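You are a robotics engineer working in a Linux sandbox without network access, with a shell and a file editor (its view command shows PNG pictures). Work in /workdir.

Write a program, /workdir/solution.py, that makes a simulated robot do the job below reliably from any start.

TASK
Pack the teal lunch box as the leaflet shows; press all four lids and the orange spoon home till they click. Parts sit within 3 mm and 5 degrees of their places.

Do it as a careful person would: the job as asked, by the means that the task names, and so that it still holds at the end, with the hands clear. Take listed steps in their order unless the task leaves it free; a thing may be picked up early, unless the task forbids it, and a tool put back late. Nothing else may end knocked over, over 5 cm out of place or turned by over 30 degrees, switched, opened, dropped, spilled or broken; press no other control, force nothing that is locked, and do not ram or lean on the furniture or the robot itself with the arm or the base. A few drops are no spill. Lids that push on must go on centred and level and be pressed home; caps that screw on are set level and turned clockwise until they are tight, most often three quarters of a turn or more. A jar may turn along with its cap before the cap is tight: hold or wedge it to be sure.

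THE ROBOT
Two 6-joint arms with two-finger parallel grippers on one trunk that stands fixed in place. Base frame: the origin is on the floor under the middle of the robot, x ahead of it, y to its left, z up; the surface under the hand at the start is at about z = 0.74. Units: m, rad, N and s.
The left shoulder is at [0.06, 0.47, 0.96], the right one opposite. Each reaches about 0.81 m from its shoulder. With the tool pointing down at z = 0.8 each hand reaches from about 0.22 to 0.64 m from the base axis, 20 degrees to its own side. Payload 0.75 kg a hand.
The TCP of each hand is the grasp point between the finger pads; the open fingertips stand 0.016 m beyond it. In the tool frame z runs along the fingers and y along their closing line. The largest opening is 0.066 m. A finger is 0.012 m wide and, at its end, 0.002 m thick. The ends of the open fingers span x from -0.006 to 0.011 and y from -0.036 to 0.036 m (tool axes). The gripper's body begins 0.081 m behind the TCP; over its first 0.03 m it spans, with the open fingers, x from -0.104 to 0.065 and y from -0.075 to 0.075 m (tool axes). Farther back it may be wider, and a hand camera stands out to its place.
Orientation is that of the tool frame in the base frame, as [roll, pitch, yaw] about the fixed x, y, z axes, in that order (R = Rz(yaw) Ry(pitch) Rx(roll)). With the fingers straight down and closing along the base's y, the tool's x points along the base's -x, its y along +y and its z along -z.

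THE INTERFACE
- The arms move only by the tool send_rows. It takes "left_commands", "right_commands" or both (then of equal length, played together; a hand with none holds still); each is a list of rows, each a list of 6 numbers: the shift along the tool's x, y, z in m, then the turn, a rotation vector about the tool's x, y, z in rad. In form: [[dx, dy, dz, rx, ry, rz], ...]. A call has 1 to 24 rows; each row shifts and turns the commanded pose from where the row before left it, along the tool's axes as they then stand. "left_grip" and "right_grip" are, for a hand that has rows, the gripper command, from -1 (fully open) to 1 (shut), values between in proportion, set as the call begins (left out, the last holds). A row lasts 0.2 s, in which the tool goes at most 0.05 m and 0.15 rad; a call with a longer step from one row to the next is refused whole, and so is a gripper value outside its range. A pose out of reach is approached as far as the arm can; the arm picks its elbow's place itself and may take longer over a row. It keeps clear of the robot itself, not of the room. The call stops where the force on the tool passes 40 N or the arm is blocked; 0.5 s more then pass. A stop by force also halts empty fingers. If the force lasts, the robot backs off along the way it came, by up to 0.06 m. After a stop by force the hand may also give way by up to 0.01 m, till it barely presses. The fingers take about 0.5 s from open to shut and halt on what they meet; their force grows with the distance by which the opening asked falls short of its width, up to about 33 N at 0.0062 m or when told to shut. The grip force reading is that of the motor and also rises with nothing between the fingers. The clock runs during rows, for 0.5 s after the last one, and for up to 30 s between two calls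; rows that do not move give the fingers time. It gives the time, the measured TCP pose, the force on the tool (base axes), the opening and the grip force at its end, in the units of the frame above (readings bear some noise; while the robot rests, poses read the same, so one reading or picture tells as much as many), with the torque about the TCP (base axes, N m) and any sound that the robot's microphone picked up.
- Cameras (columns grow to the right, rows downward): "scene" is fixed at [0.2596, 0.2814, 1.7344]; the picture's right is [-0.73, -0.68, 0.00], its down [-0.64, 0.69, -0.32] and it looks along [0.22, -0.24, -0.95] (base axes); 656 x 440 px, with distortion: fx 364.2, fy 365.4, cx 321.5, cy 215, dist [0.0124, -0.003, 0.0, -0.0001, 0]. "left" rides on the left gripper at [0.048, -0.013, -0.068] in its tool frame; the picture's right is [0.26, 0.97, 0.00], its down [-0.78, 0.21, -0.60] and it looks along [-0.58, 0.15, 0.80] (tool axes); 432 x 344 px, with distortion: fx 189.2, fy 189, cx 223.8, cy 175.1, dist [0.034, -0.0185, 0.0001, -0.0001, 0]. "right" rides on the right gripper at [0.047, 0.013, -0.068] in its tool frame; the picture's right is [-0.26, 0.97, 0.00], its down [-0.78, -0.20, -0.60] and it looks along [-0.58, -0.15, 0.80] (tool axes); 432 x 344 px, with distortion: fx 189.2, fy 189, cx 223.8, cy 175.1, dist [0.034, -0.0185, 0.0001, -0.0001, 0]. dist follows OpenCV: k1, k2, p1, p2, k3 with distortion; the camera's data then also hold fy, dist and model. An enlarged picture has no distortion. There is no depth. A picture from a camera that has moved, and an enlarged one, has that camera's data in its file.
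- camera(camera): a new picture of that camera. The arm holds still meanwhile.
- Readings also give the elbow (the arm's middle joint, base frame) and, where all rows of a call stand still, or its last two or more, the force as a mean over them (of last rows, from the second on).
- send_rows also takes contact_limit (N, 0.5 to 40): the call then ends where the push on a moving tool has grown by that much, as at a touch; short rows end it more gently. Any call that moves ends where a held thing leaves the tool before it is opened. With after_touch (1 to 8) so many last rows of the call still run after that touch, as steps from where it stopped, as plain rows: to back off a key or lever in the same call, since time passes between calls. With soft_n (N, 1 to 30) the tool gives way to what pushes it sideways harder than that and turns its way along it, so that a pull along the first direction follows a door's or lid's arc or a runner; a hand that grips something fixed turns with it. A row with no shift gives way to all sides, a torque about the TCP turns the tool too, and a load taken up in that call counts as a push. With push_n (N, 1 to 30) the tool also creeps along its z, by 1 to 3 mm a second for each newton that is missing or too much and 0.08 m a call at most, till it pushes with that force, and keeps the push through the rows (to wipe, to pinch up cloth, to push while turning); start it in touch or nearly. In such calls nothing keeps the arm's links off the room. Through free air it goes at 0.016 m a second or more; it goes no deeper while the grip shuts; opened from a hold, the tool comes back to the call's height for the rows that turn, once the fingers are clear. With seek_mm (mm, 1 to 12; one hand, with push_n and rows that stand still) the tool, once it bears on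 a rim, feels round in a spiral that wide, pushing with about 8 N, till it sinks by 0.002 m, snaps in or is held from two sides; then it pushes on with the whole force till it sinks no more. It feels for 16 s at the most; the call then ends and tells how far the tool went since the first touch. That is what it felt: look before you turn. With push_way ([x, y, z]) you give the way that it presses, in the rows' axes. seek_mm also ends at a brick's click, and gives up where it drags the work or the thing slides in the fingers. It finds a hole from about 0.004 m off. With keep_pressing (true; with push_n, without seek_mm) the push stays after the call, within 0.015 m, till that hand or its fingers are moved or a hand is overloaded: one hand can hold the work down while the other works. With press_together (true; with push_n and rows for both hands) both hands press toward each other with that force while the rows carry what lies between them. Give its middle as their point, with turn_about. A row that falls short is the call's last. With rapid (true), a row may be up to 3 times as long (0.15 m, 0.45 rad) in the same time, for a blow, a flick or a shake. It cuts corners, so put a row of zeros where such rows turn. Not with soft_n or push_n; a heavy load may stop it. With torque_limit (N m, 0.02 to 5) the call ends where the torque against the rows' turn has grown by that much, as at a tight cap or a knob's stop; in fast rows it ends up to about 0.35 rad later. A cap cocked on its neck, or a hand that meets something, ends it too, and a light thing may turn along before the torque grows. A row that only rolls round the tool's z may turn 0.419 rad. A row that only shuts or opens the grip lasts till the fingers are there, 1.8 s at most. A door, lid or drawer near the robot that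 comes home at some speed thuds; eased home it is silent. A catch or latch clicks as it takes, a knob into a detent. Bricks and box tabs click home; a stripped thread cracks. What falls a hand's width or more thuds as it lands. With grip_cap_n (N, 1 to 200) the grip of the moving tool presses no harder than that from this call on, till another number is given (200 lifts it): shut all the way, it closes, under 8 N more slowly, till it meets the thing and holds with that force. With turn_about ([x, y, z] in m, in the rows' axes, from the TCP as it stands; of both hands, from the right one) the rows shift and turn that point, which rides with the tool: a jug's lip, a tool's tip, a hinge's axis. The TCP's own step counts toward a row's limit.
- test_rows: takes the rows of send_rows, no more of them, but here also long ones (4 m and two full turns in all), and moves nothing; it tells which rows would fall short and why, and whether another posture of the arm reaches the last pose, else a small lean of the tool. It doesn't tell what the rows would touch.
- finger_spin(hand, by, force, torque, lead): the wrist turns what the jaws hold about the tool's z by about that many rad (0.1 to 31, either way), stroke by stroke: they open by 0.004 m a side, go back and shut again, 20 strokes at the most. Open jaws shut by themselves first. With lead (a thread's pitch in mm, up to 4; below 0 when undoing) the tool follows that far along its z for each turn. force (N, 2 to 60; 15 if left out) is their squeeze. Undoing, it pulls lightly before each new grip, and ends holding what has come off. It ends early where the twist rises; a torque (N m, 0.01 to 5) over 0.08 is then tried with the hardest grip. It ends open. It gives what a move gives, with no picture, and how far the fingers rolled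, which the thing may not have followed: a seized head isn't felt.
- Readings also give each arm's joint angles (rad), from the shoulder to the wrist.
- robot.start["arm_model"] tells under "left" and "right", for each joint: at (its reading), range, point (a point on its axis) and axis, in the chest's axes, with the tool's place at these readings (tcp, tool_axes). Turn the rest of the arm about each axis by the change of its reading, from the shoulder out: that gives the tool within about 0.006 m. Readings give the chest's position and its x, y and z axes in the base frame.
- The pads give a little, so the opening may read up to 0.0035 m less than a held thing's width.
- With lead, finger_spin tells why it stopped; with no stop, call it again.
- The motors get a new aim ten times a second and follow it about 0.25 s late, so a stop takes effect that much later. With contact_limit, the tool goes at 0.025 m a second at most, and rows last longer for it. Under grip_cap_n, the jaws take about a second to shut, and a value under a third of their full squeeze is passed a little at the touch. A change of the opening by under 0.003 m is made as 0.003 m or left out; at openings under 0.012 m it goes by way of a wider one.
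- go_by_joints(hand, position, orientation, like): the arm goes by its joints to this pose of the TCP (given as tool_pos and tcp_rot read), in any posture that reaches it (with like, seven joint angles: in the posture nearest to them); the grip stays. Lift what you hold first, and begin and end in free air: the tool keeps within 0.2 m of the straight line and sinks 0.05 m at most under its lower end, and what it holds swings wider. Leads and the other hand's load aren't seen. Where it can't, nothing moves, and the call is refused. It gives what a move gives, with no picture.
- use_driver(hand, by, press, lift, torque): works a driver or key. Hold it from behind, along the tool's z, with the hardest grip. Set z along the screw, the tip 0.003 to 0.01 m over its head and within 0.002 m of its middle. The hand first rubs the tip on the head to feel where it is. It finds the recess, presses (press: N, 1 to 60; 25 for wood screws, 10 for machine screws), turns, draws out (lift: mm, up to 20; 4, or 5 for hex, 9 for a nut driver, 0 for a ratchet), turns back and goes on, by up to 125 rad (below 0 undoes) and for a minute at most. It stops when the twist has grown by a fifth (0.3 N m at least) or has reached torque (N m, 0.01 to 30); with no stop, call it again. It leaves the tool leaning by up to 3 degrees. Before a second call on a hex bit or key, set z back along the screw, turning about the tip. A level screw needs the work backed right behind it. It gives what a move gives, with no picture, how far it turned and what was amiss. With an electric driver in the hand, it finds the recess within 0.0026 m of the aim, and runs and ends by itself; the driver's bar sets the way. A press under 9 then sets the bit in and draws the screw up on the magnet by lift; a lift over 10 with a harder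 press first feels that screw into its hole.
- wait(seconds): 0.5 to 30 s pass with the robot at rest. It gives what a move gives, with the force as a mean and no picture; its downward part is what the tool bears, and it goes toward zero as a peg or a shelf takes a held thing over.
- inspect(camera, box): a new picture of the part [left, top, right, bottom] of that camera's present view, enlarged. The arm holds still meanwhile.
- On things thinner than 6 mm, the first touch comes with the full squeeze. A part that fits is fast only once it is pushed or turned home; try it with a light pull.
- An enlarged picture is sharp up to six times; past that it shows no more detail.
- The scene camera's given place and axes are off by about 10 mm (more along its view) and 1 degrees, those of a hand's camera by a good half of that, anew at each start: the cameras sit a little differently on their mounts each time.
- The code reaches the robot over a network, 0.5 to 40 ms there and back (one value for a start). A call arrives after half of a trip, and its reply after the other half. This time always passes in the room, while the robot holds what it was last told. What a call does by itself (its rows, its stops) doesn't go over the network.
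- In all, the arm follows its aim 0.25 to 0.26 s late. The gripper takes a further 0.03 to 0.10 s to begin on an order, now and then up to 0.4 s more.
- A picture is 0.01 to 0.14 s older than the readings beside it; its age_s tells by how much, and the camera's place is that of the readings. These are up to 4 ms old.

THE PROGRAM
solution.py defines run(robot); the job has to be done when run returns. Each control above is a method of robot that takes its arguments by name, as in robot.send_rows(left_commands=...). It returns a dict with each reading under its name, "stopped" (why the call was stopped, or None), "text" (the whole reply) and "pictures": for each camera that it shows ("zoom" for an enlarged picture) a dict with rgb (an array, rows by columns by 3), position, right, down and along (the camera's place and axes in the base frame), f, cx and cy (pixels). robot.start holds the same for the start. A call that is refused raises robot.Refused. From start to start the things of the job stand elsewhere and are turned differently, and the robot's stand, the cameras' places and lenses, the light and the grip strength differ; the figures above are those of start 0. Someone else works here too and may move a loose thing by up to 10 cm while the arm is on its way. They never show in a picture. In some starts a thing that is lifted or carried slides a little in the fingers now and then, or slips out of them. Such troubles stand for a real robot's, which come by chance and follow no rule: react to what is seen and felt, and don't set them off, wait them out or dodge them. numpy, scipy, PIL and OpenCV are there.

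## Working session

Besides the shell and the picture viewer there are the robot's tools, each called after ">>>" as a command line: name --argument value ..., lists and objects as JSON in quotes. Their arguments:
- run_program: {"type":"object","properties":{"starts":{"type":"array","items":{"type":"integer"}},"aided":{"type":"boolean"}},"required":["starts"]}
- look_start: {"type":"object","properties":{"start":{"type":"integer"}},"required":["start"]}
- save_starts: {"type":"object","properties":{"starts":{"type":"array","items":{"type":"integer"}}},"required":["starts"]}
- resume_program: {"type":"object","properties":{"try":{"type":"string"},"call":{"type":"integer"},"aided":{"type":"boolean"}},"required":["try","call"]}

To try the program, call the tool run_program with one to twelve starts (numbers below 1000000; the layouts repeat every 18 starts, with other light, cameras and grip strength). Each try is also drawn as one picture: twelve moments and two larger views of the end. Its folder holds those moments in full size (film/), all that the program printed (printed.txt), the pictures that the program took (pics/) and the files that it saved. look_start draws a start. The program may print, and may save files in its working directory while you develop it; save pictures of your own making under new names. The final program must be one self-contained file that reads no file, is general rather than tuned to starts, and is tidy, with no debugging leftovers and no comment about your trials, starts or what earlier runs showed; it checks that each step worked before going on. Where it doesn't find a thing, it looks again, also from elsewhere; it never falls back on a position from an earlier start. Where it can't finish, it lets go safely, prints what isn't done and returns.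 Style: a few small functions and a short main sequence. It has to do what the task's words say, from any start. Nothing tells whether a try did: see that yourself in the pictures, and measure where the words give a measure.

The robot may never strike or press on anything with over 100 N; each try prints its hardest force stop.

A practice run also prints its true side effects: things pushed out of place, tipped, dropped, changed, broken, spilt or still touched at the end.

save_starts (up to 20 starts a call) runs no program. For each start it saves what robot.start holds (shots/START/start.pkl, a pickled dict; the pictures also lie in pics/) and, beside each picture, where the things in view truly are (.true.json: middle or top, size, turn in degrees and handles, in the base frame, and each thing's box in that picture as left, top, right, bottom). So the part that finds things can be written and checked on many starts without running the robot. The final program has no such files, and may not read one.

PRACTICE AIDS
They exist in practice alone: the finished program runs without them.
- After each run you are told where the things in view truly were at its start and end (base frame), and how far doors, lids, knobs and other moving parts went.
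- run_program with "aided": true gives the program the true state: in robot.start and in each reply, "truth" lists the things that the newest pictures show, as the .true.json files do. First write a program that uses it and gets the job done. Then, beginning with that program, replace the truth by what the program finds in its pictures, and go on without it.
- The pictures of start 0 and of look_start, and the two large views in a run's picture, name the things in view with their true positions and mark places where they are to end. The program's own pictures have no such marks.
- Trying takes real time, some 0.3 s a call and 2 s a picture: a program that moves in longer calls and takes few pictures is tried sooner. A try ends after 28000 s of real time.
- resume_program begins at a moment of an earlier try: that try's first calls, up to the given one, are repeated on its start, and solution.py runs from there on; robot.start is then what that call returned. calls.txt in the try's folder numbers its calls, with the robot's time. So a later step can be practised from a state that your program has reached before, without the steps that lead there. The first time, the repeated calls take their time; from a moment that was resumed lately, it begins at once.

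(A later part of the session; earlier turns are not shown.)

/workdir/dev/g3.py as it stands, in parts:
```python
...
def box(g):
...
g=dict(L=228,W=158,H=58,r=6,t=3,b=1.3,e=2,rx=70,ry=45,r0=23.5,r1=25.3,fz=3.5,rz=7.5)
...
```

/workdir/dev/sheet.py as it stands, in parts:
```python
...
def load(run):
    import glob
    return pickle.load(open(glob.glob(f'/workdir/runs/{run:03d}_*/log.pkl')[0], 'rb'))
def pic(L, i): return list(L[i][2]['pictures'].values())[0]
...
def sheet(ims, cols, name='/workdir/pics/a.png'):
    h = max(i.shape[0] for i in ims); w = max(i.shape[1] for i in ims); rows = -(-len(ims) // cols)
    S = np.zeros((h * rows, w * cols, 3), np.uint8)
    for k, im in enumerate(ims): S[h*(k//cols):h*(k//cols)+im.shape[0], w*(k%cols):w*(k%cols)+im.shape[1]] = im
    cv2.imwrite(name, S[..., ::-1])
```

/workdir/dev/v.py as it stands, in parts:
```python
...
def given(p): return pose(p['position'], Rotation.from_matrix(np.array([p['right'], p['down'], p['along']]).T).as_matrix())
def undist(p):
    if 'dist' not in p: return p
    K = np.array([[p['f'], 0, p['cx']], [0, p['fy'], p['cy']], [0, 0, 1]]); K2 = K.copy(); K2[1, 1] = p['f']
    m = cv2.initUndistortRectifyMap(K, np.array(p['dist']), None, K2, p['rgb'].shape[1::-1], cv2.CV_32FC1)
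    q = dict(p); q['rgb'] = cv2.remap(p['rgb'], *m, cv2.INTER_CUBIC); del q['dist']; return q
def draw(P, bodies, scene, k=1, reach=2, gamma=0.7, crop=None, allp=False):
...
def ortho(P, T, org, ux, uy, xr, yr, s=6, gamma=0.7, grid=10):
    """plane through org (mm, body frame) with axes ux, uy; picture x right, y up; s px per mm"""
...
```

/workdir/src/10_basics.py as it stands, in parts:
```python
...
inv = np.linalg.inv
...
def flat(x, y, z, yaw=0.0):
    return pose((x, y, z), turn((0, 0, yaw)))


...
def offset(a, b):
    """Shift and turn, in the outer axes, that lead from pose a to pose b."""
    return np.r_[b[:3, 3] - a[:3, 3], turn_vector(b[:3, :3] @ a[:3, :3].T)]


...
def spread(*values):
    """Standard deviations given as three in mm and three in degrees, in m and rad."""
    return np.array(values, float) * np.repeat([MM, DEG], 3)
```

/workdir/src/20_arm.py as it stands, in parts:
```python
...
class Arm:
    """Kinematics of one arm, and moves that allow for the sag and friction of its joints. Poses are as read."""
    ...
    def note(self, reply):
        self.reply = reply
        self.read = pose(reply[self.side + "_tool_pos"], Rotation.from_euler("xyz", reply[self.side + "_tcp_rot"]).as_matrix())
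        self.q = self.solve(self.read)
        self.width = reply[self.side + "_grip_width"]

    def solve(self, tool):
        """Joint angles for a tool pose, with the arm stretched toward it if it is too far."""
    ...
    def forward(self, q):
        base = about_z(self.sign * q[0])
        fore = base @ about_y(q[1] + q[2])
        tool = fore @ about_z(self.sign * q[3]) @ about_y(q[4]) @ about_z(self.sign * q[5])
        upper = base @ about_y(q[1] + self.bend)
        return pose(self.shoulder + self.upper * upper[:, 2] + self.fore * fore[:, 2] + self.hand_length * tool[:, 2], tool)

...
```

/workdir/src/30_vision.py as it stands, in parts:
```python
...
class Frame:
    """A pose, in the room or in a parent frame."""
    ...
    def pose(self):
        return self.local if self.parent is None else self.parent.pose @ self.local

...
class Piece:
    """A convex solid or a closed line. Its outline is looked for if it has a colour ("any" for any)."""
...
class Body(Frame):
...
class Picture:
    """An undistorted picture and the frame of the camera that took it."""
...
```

View /workdir/pics/a.png

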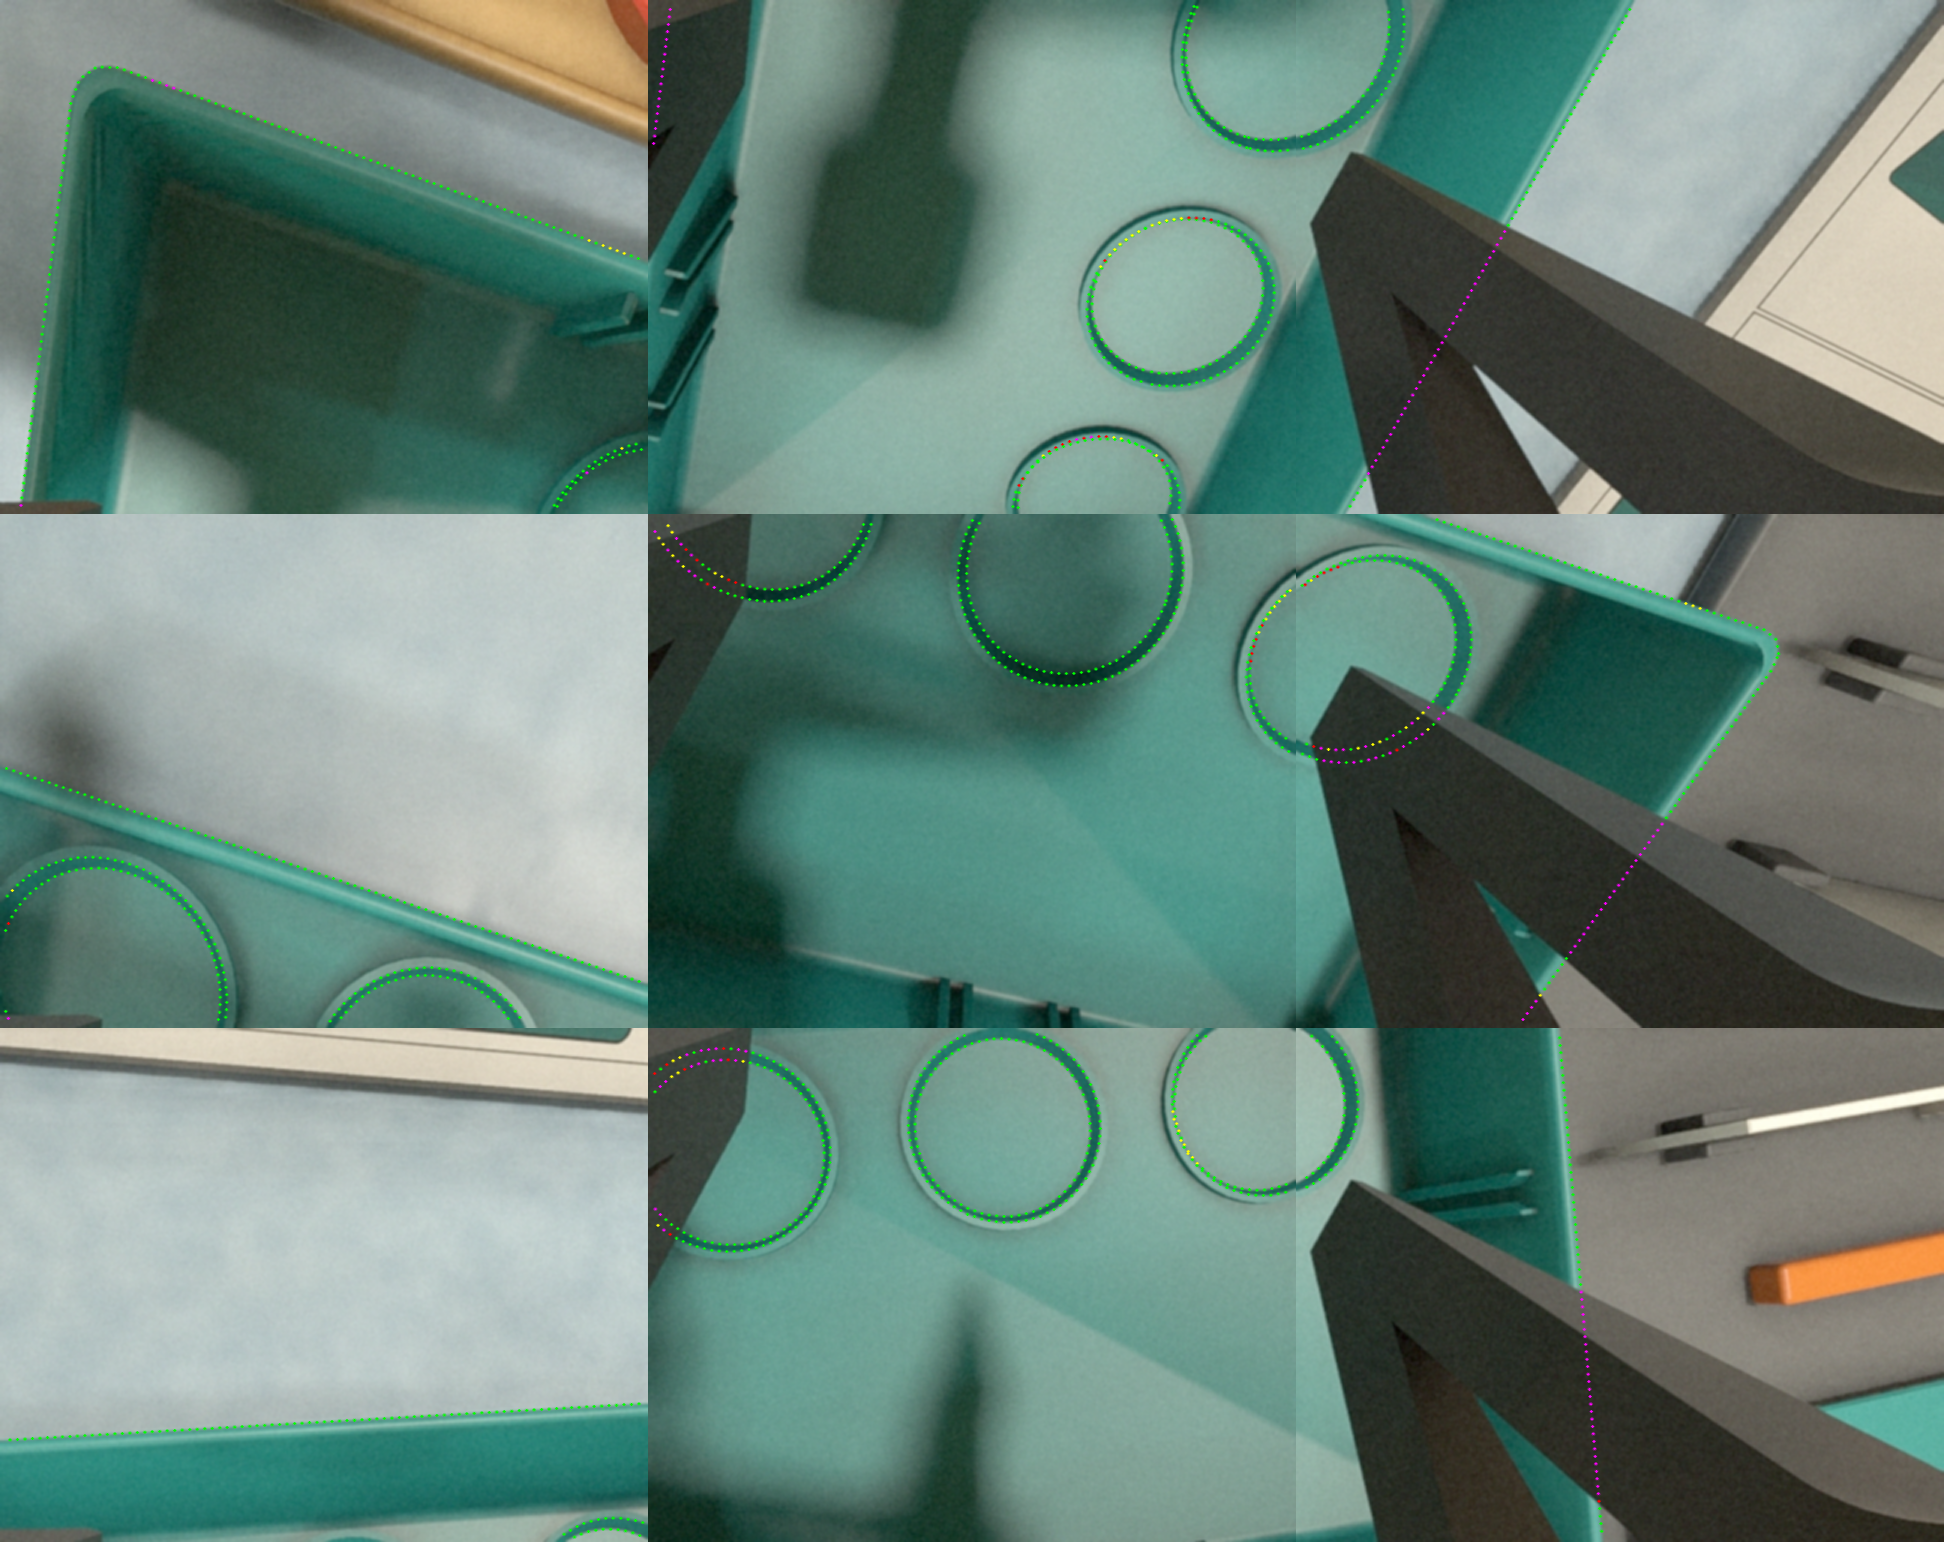

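```bash
cd /workdir; cat > dev/g4.py <<'E'
from g3 import *
exec(open('src/20_arm.py').read())
g.update(r=5.6,b=0.75,r0=23.25,r1=25.06,fz=4.3,rz=8.1)
L=load(6)
class Rb: start=L[0][2]
a=Arm(Rb,'left'); U=spread(1,1,1,1,1,1)
mount=inv(a.read)@given(L[0][2]['pictures']['left'])
B=Body('box',box(g),flat(.475,.045,.74,-np.pi/2)); B.pieces[0]=Piece(B.pieces[0].points[48:]*1000,'teal',solid=False)
rows=[]; last=None
for i in range(1,102):
    n,kw,r,tag=L[i]
    if n=='send_rows' and tag['side']=='left': a.note(r); t=tag
    if n=='inspect':
        d=pic(L,i); hand=Frame(a.read.copy()); cam=Frame(mount,hand); P=Picture(d,cam)
        if last is not None and len(rows)!=25: hand.local=a.read@last
        q=fit([(P,B)],{hand:spread(10,10,10,4,4,4)},[B],(20,12,8,5,4,3,2,1.5,1.5))
        last=inv(a.read)@hand.local
        dq=(a.solve(hand.local)-a.q)*1000
        rows.append(dict(q=a.q,true=hand.local,read=a.read,cmd=t['cmd'],q0=t['q0']))
        print(len(rows),q[B][1],offset(a.read,hand.local)/U,dq.round(0),((a.q-t['q0'])*1000).round(0))
pickle.dump(rows,open('dev/rows6.pkl','wb'))
E
python3 dev/g4.py
```

```text
1 245 [ 1.6  -5.77  3.06  1.67  0.66  1.54] [   9.   52. -104.   -9.   84.   32.] [  -85.   612.  -295.   -66.  -288. -1639.]
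2 244 [ 1.5  -5.57  3.15  1.63  0.58  1.61] [  9.  49. -99.  -9.  81.  33.] [ 7. -2.  6. -4.  7.  8.]
3 248 [ 1.19 -5.85  2.84  1.64  0.5   1.63] [ 10.  48. -96. -10.  78.  35.] [-4. -4.  5.  6. -7.  1.]
4 245 [ 1.25 -5.35  2.84  1.58  0.77  1.65] [  8.  45. -92.  -7.  78.  34.] [-14. -12.  37.  12. -46. -21.]
5 249 [ 1.66 -5.41  2.87  1.58  0.76  1.6 ] [  8.  47. -96.  -7.  79.  33.] [ 3. -1. -3.  1.  8. -0.]
6 248 [ 0.87 -5.59  3.11  1.59  0.42  1.52] [ 10.  40. -83. -11.  71.  35.] [ 23. -14.  35.  -6. -15.  18.]
7 242 [ 0.84 -5.65  3.27  1.66  0.52  1.59] [ 10.  42. -87. -11.  75.  36.] [-2. -2.  1. -2.  0. -4.]
8 242 [ 1.58 -5.85  3.39  1.72  0.6   1.57] [   9.   52. -105.  -10.   86.   31.] [ -7.  35. -72. -30.  59.  14.]
9 246 [ 1.65 -5.49  2.92  1.69  0.53  1.7 ] [   9.   50. -100.  -10.   81.   34.] [  2.  -0.  -1.  10.   8. -10.]
10 251 [ 1.31 -5.59  2.87  1.65  0.73  1.55] [  9.  48. -97.  -9.  81.  33.] [-15.  -9.  23.  27. -44. -15.]
11 252 [ 1.25 -5.5   2.99  1.58  0.56  1.59] [  9.  46. -93. -10.  76.  34.] [  6.   1. -10.  -5.  11.   9.]
12 251 [ 1.12 -5.8   3.13  1.67  0.4   1.66] [ 10.  46. -95. -11.  77.  36.] [12.  4. -8. -7. 23. 11.]
13 254 [ 1.26 -5.89  3.25  1.74  0.56  1.56] [  10.   51. -103.  -10.   84.   34.] [ -3.   7. -15.   2.  15.   5.]
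14 253 [ 1.35 -5.99  3.09  1.71  0.48  1.6 ] [  10.   51. -102.  -11.   82.   32.] [ 11.  -6.   9. -27.  -8.  29.]
15 249 [ 1.73 -6.13  3.36  1.78  0.56  1.66] [  10.   54. -108.  -10.   87.   32.] [-6. -3.  6. -4.  0.  3.]
16 242 [ 2.13 -5.63  3.01  1.65  0.79  1.64] [   7.   56. -112.   -7.   88.   34.] [-30.  22. -44.  56.  30. -36.]
17 249 [ 2.01 -5.63  3.12  1.64  0.8   1.61] [   7.   54. -109.   -7.   86.   34.] [  4.  -3.  14.   7. -14.  -5.]
18 241 [ 1.92 -5.63  3.19  1.75  0.92  1.57] [   8.   54. -109.   -8.   90.   33.] [ -5. -22.  37. -12. -42. -15.]
19 245 [ 1.6  -5.54  3.03  1.7   0.7   1.62] [  9.  49. -99.  -9.  82.  34.] [  9.  -6.  13.  -7. -10.  -2.]
20 245 [ 0.84 -6.02  3.28  1.61  0.54  1.6 ] [ 10.  46. -93.  -9.  78.  33.] [ 31. -12.  19. -35.   4.  16.]
21 243 [ 1.3  -5.94  3.39  1.66  0.53  1.6 ] [ 10.  47. -96. -10.  80.  33.] [-7. -3. -2.  3.  5.  8.]
22 246 [ 1.4  -5.71  3.38  1.74  0.56  1.7 ] [  10.   51. -104.  -11.   84.   37.] [-12.  27. -63.  35.  40. -21.]
23 246 [ 1.28 -5.95  3.05  1.7   0.67  1.65] [   9.   52. -105.   -9.   85.   35.] [ 4.  1.  5. -6. -9.  2.]
24 245 [ 1.98 -5.29  3.06  1.64  0.89  1.51] [   7.   49. -100.   -8.   83.   33.] [-31. -22.  51.  26. -54. -11.]
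25 242 [ 1.83 -5.62  3.23  1.67  0.91  1.51] [   8.   50. -102.   -7.   85.   32.] [ 8. -4.  6. -6.  1.  2.]
26 254 [-3.66  0.67 -1.28  0.88 -0.95  1.28] [ 17.  -2.  11. -55.  10.  68.] [   83.  -179.   383.  -336.  -674. -1633.]
27 239 [-3.8   0.05 -1.43  0.81 -0.9   1.28] [ 18.  -1.  10. -55.  10.  69.] [ -6.  -5.  -7. -10.  -8.  26.]
28 242 [-3.85  0.14 -1.26  0.88 -1.01  1.34] [ 19.  -1.  10. -59.  11.  72.] [ 6. -0. -0. -6.  4.  8.]
29 250 [-3.49  0.37 -1.51  0.89 -0.84  1.25] [ 17.  -0.   9. -55.  11.  68.] [-17. -18.  49.  24. -33. -54.]
30 253 [-3.63  0.65 -1.24  0.87 -0.87  1.25] [ 17.  -2.  11. -56.  10.  68.] [  4.   5. -11.  -1.   6.  -7.]
31 250 [-3.51  0.37 -0.7   0.8  -1.03  1.29] [ 17.  -1.   9. -52.  12.  65.] [ 33.  14. -32. -60.  67.  95.]
32 255 [-3.46  0.39 -0.6   0.86 -1.04  1.27] [ 17.  -1.   9. -52.  13.  64.] [-7.  4. -3. -8.  5. 10.]
33 259 [-3.76  0.22 -1.37  1.01 -0.88  1.31] [ 18.   1.   7. -56.  14.  69.] [-23. -12.  34.  55. -60. -47.]
34 257 [-3.63  0.83 -1.23  0.79 -0.79  1.16] [ 15.  -2.  12. -50.   8.  62.] [ 5.  0. -3.  8.  5. -8.]
35 260 [-3.93  0.64 -1.11  0.91 -0.87  1.32] [ 17.  -2.  11. -55.  11.  68.] [ -0.  22. -30.  14.   4.  -3.]
36 262 [-3.87  0.62 -1.52  0.83 -0.94  1.22] [ 17.  -2.  13. -56.   6.  68.] [ 2.  3. -5.  0. -2.  2.]
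37 250 [-3.71  0.43 -1.66  0.89 -0.89  1.27] [ 17.  -0.  10. -56.  11.  68.] [  9. -14.  12. -30.  -8.  12.]
38 248 [-3.78  0.18 -1.45  0.82 -0.97  1.23] [ 18.  -1.  11. -56.   9.  69.] [ -2.  -2.  -2. -10.  10.  10.]
39 264 [-3.22  0.86 -1.06  0.74 -0.98  1.24] [ 16.  -2.  12. -54.   8.  66.] [  7.  -9.  31.  -1.   3. -11.]
40 257 [-3.9   0.75 -1.28  0.84 -0.96  1.18] [ 17.  -2.  13. -54.   8.  67.] [-4. -0. -3. 10.  3.  0.]
41 252 [-3.8   0.73 -0.91  0.9  -1.    1.29] [ 17.  -3.  12. -52.   9.  64.] [ -8.  27. -76.  26.  64. -32.]
42 244 [-3.59  0.47 -1.16  0.9  -1.08  1.33] [ 18.  -1.  11. -55.   8.  67.] [  4.   5. -13.  -1.   7.   4.]
43 251 [-3.7   0.4  -1.67  0.9  -0.68  1.23] [ 16.  -0.   9. -51.  11.  64.] [-22. -33.  84.  12. -99. -30.]
44 252 [-3.35  0.7  -1.31  0.8  -0.71  1.19] [ 15.  -1.  10. -51.   9.  63.] [ 5.  0.  1. -2. -7.  6.]
45 258 [-3.61  0.11 -1.49  0.75 -0.88  1.2 ] [ 17.  -0.  10. -54.  10.  68.] [ 22.  -4.  22. -54.   3.  68.]
46 253 [-3.68  0.34 -1.09  0.88 -0.87  1.26] [ 17.  -0.   8. -55.  13.  68.] [-4. -0. -3. -5. -1.  5.]
47 256 [-3.77  0.61 -0.93  0.94 -1.02  1.2 ] [ 17.  -3.  12. -53.   8.  64.] [-14.  31. -76.  60.  93. -64.]
48 251 [-3.75  0.71 -0.95  0.87 -1.03  1.24] [ 17.  -3.  13. -53.   7.  64.] [  8.  -1.  -5. -12.   2.   8.]
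49 259 [-3.53  0.59 -1.07  0.85 -0.83  1.32] [ 16.  -1.   8. -50.  13.  64.] [ 12. -30.  63. -23. -49.  26.]
50 263 [-3.68  0.4  -0.9   0.9  -0.95  1.26] [ 18.  -1.   9. -54.  12.  66.] [-5. -1.  2.  9.  1. -2.]
```

```bash
cd /workdir; cat > dev/g5.py <<'E'
from v import *
exec(open('src/20_arm.py').read())
L=load(6)
class Rb: start=L[0][2]
a=Arm(Rb,'left')
def jac(a,q):
    T=a.forward(q); return np.array([offset(T,a.forward(q+np.eye(6)[i]*1e-5))/1e-5 for i in range(6)]).T
X=[];Y=[]
for i in range(1,102):
    n,kw,r,tag=L[i]
    if n=='send_rows' and tag and tag['side']=='left':
        a.note(r); X.append(a.solve(tag['cmd'])-a.q); Y.append(jac(a,a.q).T@np.r_[r['left_force'],r['left_moment']])
X=np.array(X);Y=np.array(Y)
for s in (slice(0,25),slice(25,50)):
  for j in range(6):
    p=np.polyfit(X[s,j],Y[s,j],1); print(j,'kp %.1f lag0 %.1f res %.3f'%(-p[0],-p[1]/p[0]*1000,np.std(Y[s,j]-np.polyval(p,X[s,j]))))
idx=[i for i,e in enumerate(L) if e[0]=='inspect' and i>101]; print(idx)
g=lambda im:(255*(im/255.)**0.5).astype(np.uint8)
sheet([g(pic(L,idx[k])['rgb']) for k in (0,1,4,5,8,9,12,13,14,15,16,17,18,19,20,21,22,23,24,25)],5)
E
python3 dev/g5.py
```

```text
0 kp 15.6 lag0 -3.6 res 0.268
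1 kp -29.2 lag0 -28.2 res 0.432
2 kp 106.5 lag0 10.6 res 0.788
3 kp -5.6 lag0 -0.8 res 0.112
4 kp -11.9 lag0 23.8 res 0.943
5 kp 3.8 lag0 1.9 res 0.023
0 kp 31.3 lag0 -2.3 res 0.327
1 kp 5.9 lag0 17.9 res 0.434
2 kp 107.0 lag0 5.1 res 0.422
3 kp -5.2 lag0 -4.8 res 0.092
4 kp -27.3 lag0 -11.8 res 0.646
5 kp 2.9 lag0 1.1 res 0.026
[105, 106, 108, 109, 111, 112, 114, 115, 117, 118, 120, 121, 136, 137, 138, 140, 141, 142, 144, 145, 146, 148, 149, 152, 153, 156, 157, 159, 160, 162, 163, 165, 166, 168, 169, 171, 172]
```

View /workdir/pics/a.png

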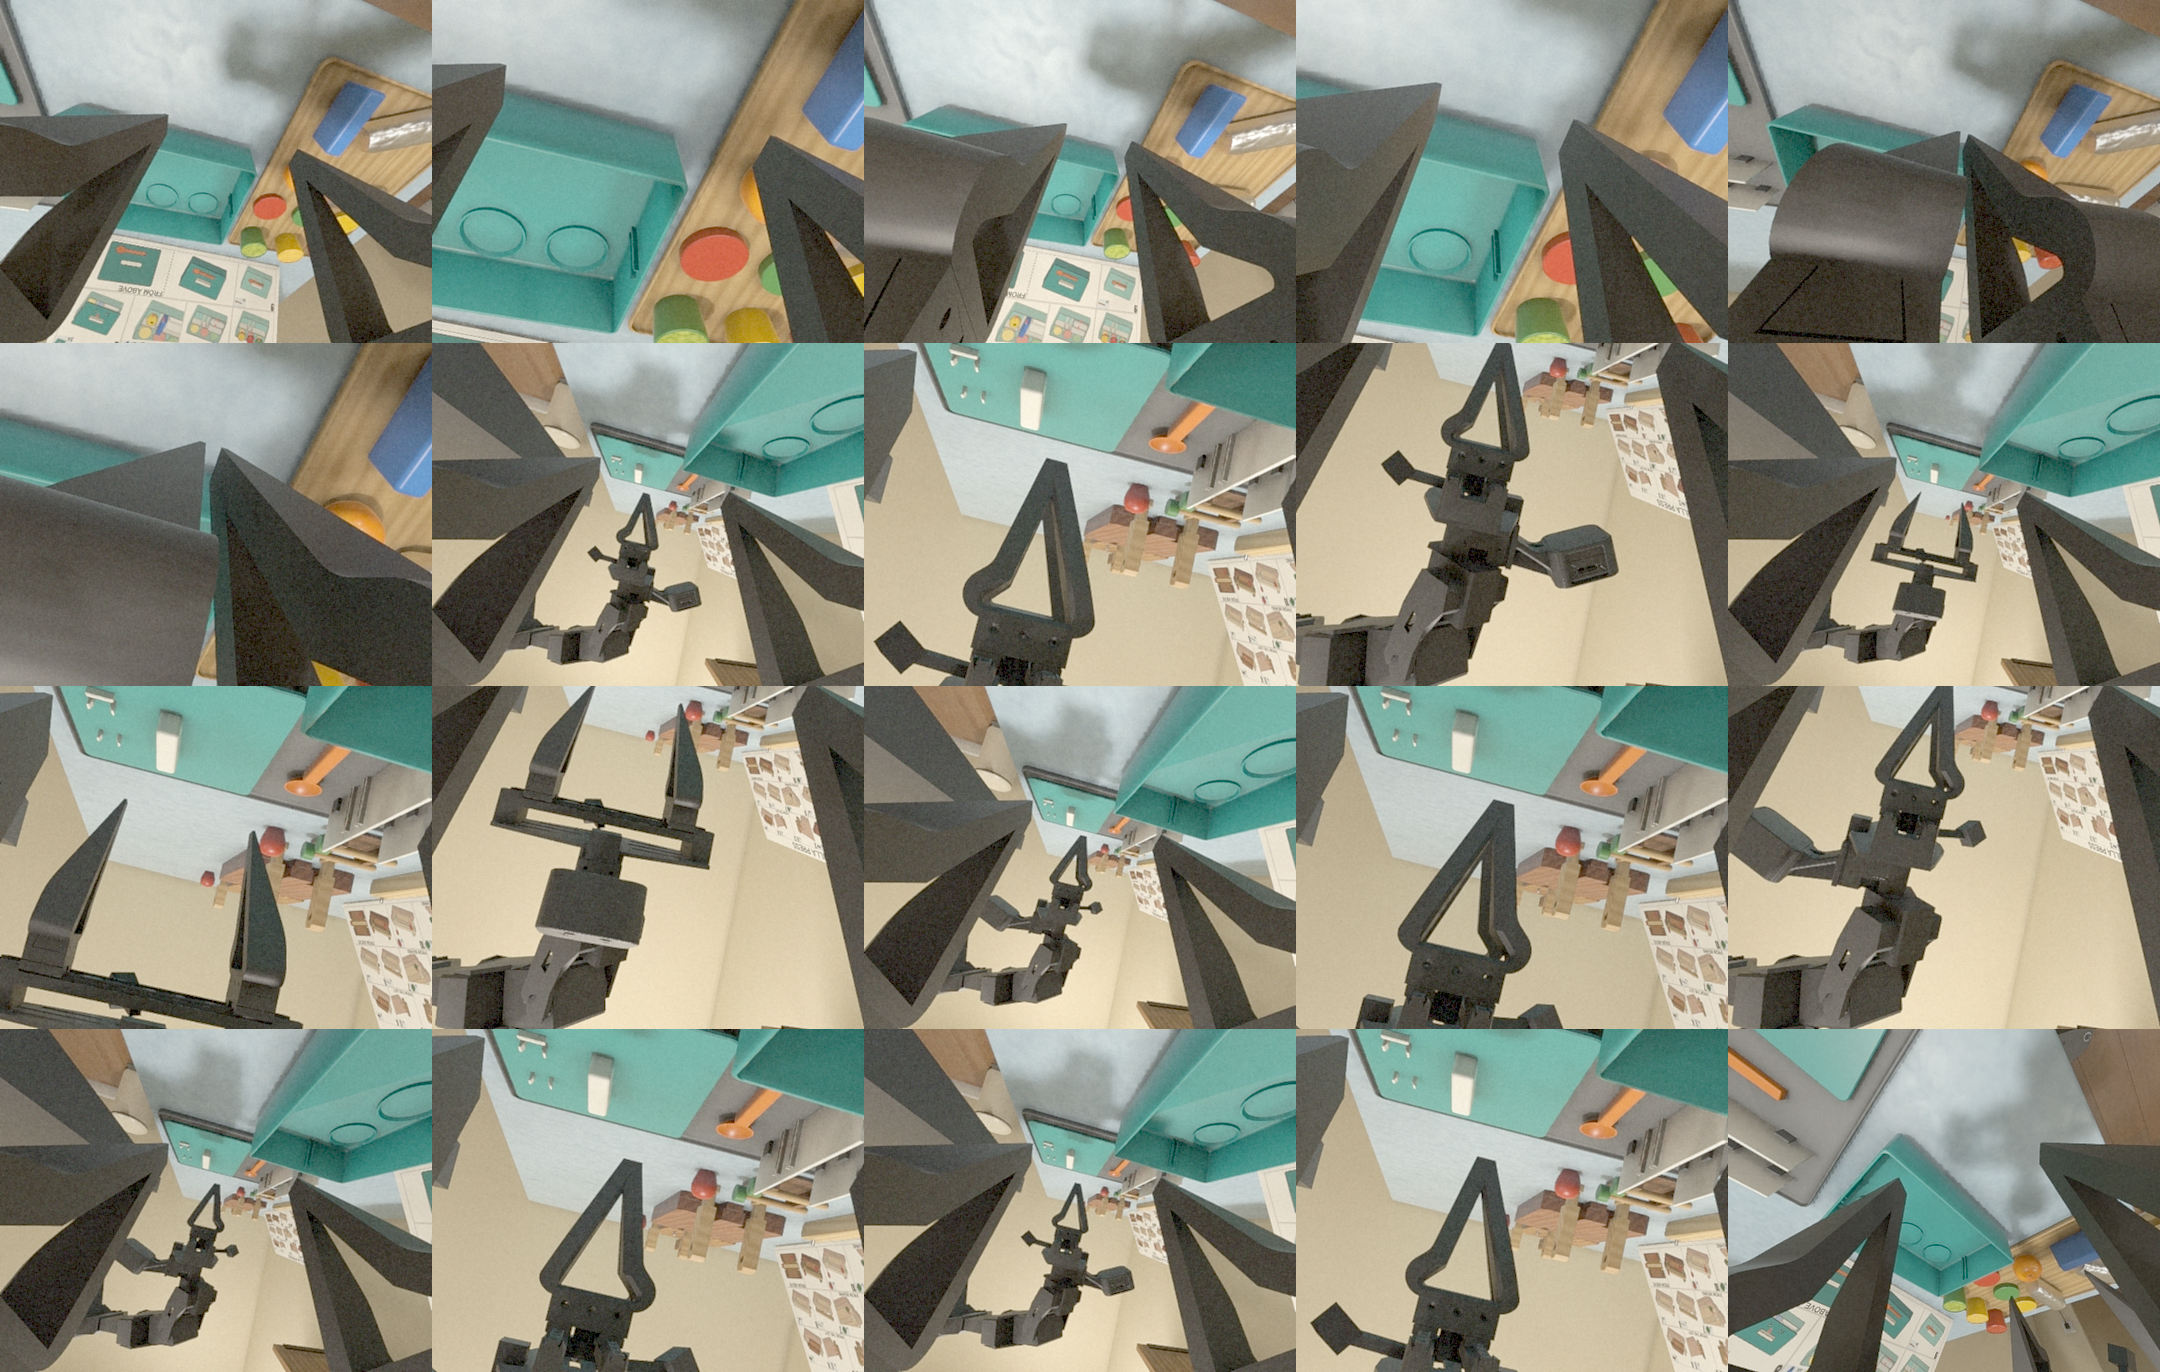

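```bash
cd /workdir; cat > dev/g6.py <<'E'
from v import *
L=load(6)
def tool(i,h):
    while h+'_tool_pos' not in L[i][2]: i-=1
    r=L[i][2]; return pose(r[h+'_tool_pos'],Rotation.from_euler('xyz',r[h+'_tcp_rot']).as_matrix())
def PP(i): d=pic(L,i); return Picture(d,Frame(given(d)))
if __name__=='__main__':
  sheet([ortho(PP(149),tool(149,'right'),(0,0,0),(1,0,0),(0,0,-1),(-45,45),(-30,90),6,.5),
  ortho(PP(153),tool(153,'right'),(0,0,0),(1,0,0),(0,0,-1),(-45,45),(-30,90),6,.5),
  ortho(PP(141),tool(141,'right'),(-10,0,0),(0,1,0),(0,0,-1),(-65,65),(-30,90),6,.5),
  ortho(PP(138),tool(138,'right'),(0,0,0),(1,0,0),(0,0,-1),(-120,80),(0,220),3.2,.5,20),
  ortho(PP(142),tool(142,'right'),(-10,0,0),(0,1,0),(0,0,-1),(-100,100),(0,220),3.2,.5,20),
  ],3)
E
python3 dev/g6.py
```

```text
(no output)
```

View /workdir/pics/a.png

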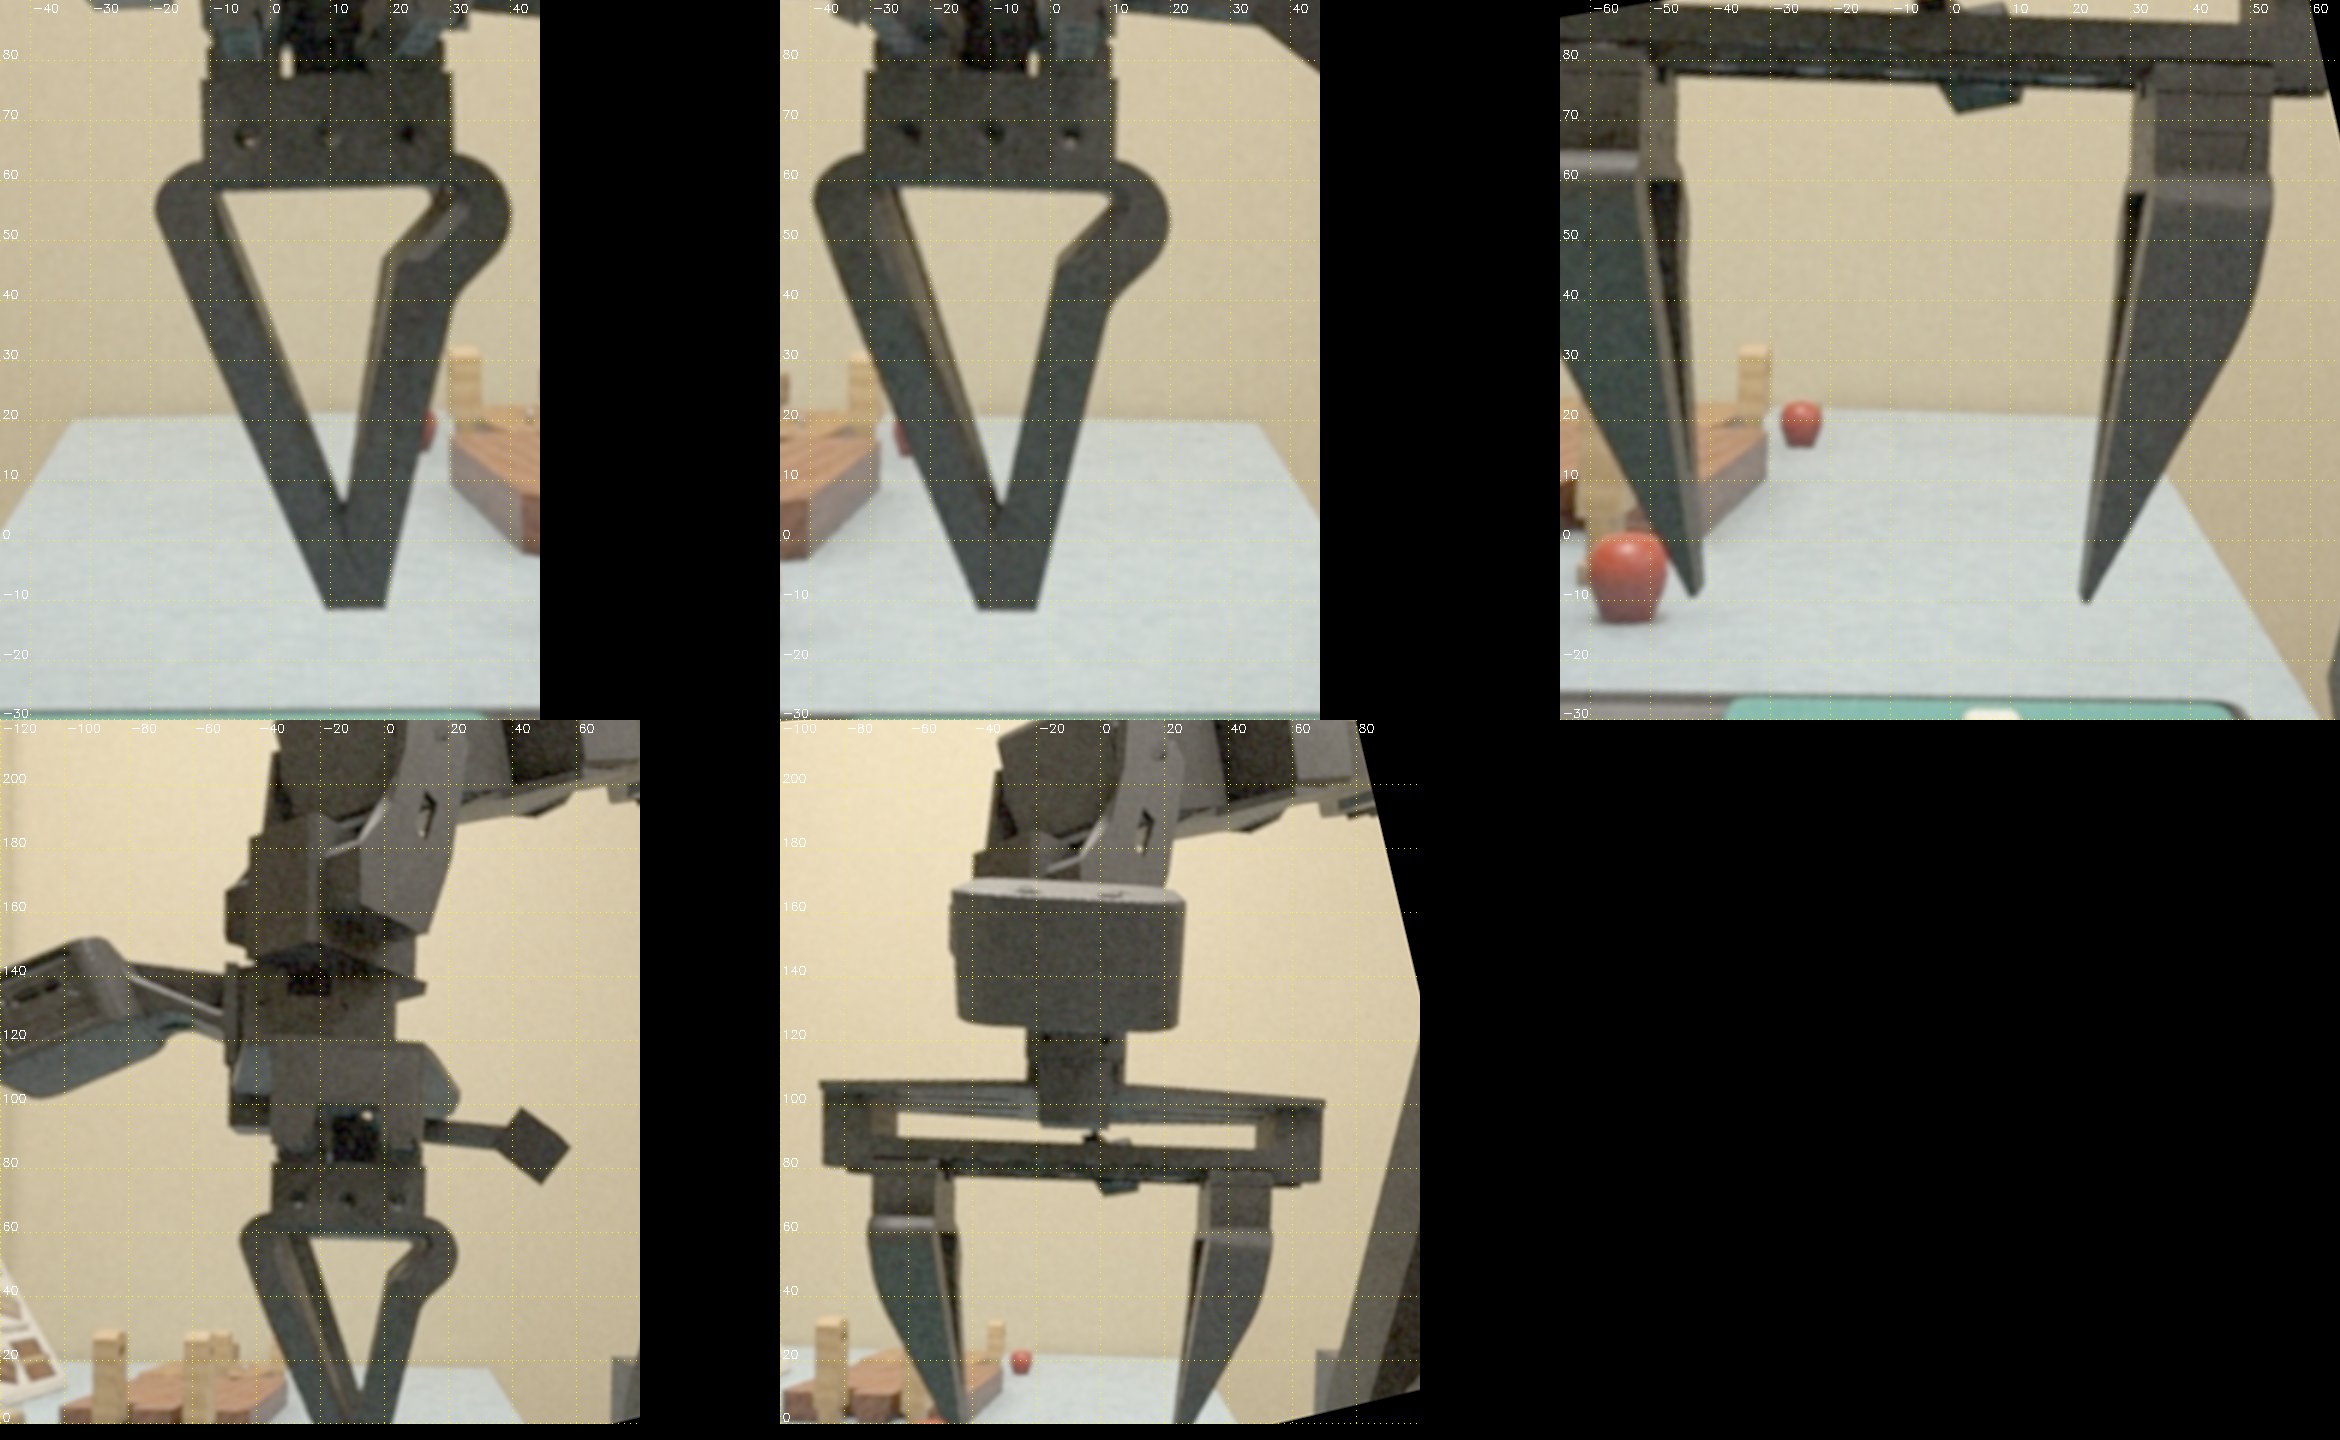

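```bash
cd /workdir
cat > dev/g7.py <<'E'
from g6 import *
def finger(g,s):
    def sec(h): return [[x,s*y,16-h] for x in (g['xa']-g['sa']*h,g['xb']+g['sb']*h) for y in (g['ki']*h+g['y0'],g['y0']+g['t0']+g['ko']*h)]
    return [Piece(sec(0)+sec(46),'black'),Piece(sec(40)+[[x,s*y,z] for x,z in ((-31,-50),(25,-38),(31,-47),(29,-57),(-22,-80),(22,-80)) for y in (3,27)])]
gf=dict(xa=-1.5,xb=8.2,sa=.43,sb=.235,ki=.078,t0=1.5,ko=.45,y0=0)
COLOURS['black']=((-400,400),(-1,0.55),(-50,75))
if __name__=='__main__':
    U=spread(1,1,1,1,1,1); sets=[]
    for h,ids in (('left',(105,106,108,109,111,112,114,115)),('right',(156,157,159,160,162,163,165,166))):
        m=inv(tool(0,h))@given(pic(L,ids[0])|L[0][2]['pictures'][h]); items=[]
        for i in ids:
            j=i
            while h+'_grip_width' not in L[j][2]: j-=1
            items.append((pic(L,i),L[j][2][h+'_grip_width']))
        sets.append((h,m,items))
    for k in range(18):
        s=pickle.load(open(f'shots/{k}/start.pkl','rb'))
        for h in ('left','right'):
            T=pose(s[h+'_tool_pos'],Rotation.from_euler('xyz',s[h+'_tcp_rot']).as_matrix())
            sets.append((h,inv(T)@given(s['pictures'][h]),[(undist(s['pictures'][h]),s[h+'_grip_width'])]))
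    VV=[];ims=[];D=[]
    for h,m,items in sets:
        cam=Frame(m.copy()); V=[]
        for d,w in items:
            P=Picture(d,cam); V+=[(P,Body('f',finger(gf,s),pose((0,s*w/2,0)))) for s in (1,-1)]
        q=[fit(V,{cam:spread(5,5,5,.5,.5,.5)},[],(16,12,8,5,3,2))]
        D.append(offset(m,cam.pose)/U); VV.append(V)
        if len(ims)<16: ims+= [draw(V[k][0],[V[k][1],V[k+1][1]],[V[k][1],V[k+1][1]],1,gamma=.5) for k in range(0,len(V),2)][:4]
    D=np.array(D); print(D[:8]); print(D[2::2].mean(0),D[2::2].std(0)); print(D[3::2].mean(0),D[3::2].std(0))
    sheet(ims,4)
E
python3 dev/g7.py
```

```text
[[-4.17 -1.16  3.88  0.64 -1.61 -0.1 ]
 [-2.3  -9.67  8.58  0.34 -1.86  0.31]
 [-6.97  2.32 10.72  0.3  -0.48 -0.52]
 [-1.02 -0.24  3.31 -0.11 -0.26 -0.09]
 [ 3.21  1.77  0.58 -0.44 -0.46  0.29]
 [ 0.5  -2.33  8.64 -0.27 -1.    0.24]
 [ 0.44  0.42  5.35  0.04 -0.55  0.04]
 [-1.   -3.99  0.61 -0.2  -0.95  0.39]]
[-0.31 -0.22  4.19 -0.04 -0.5   0.07] [3.88 1.89 4.17 0.22 0.38 0.27]
[-0.07 -0.    4.33 -0.17 -0.84  0.19] [2.93 4.18 3.89 0.13 0.35 0.24]
```

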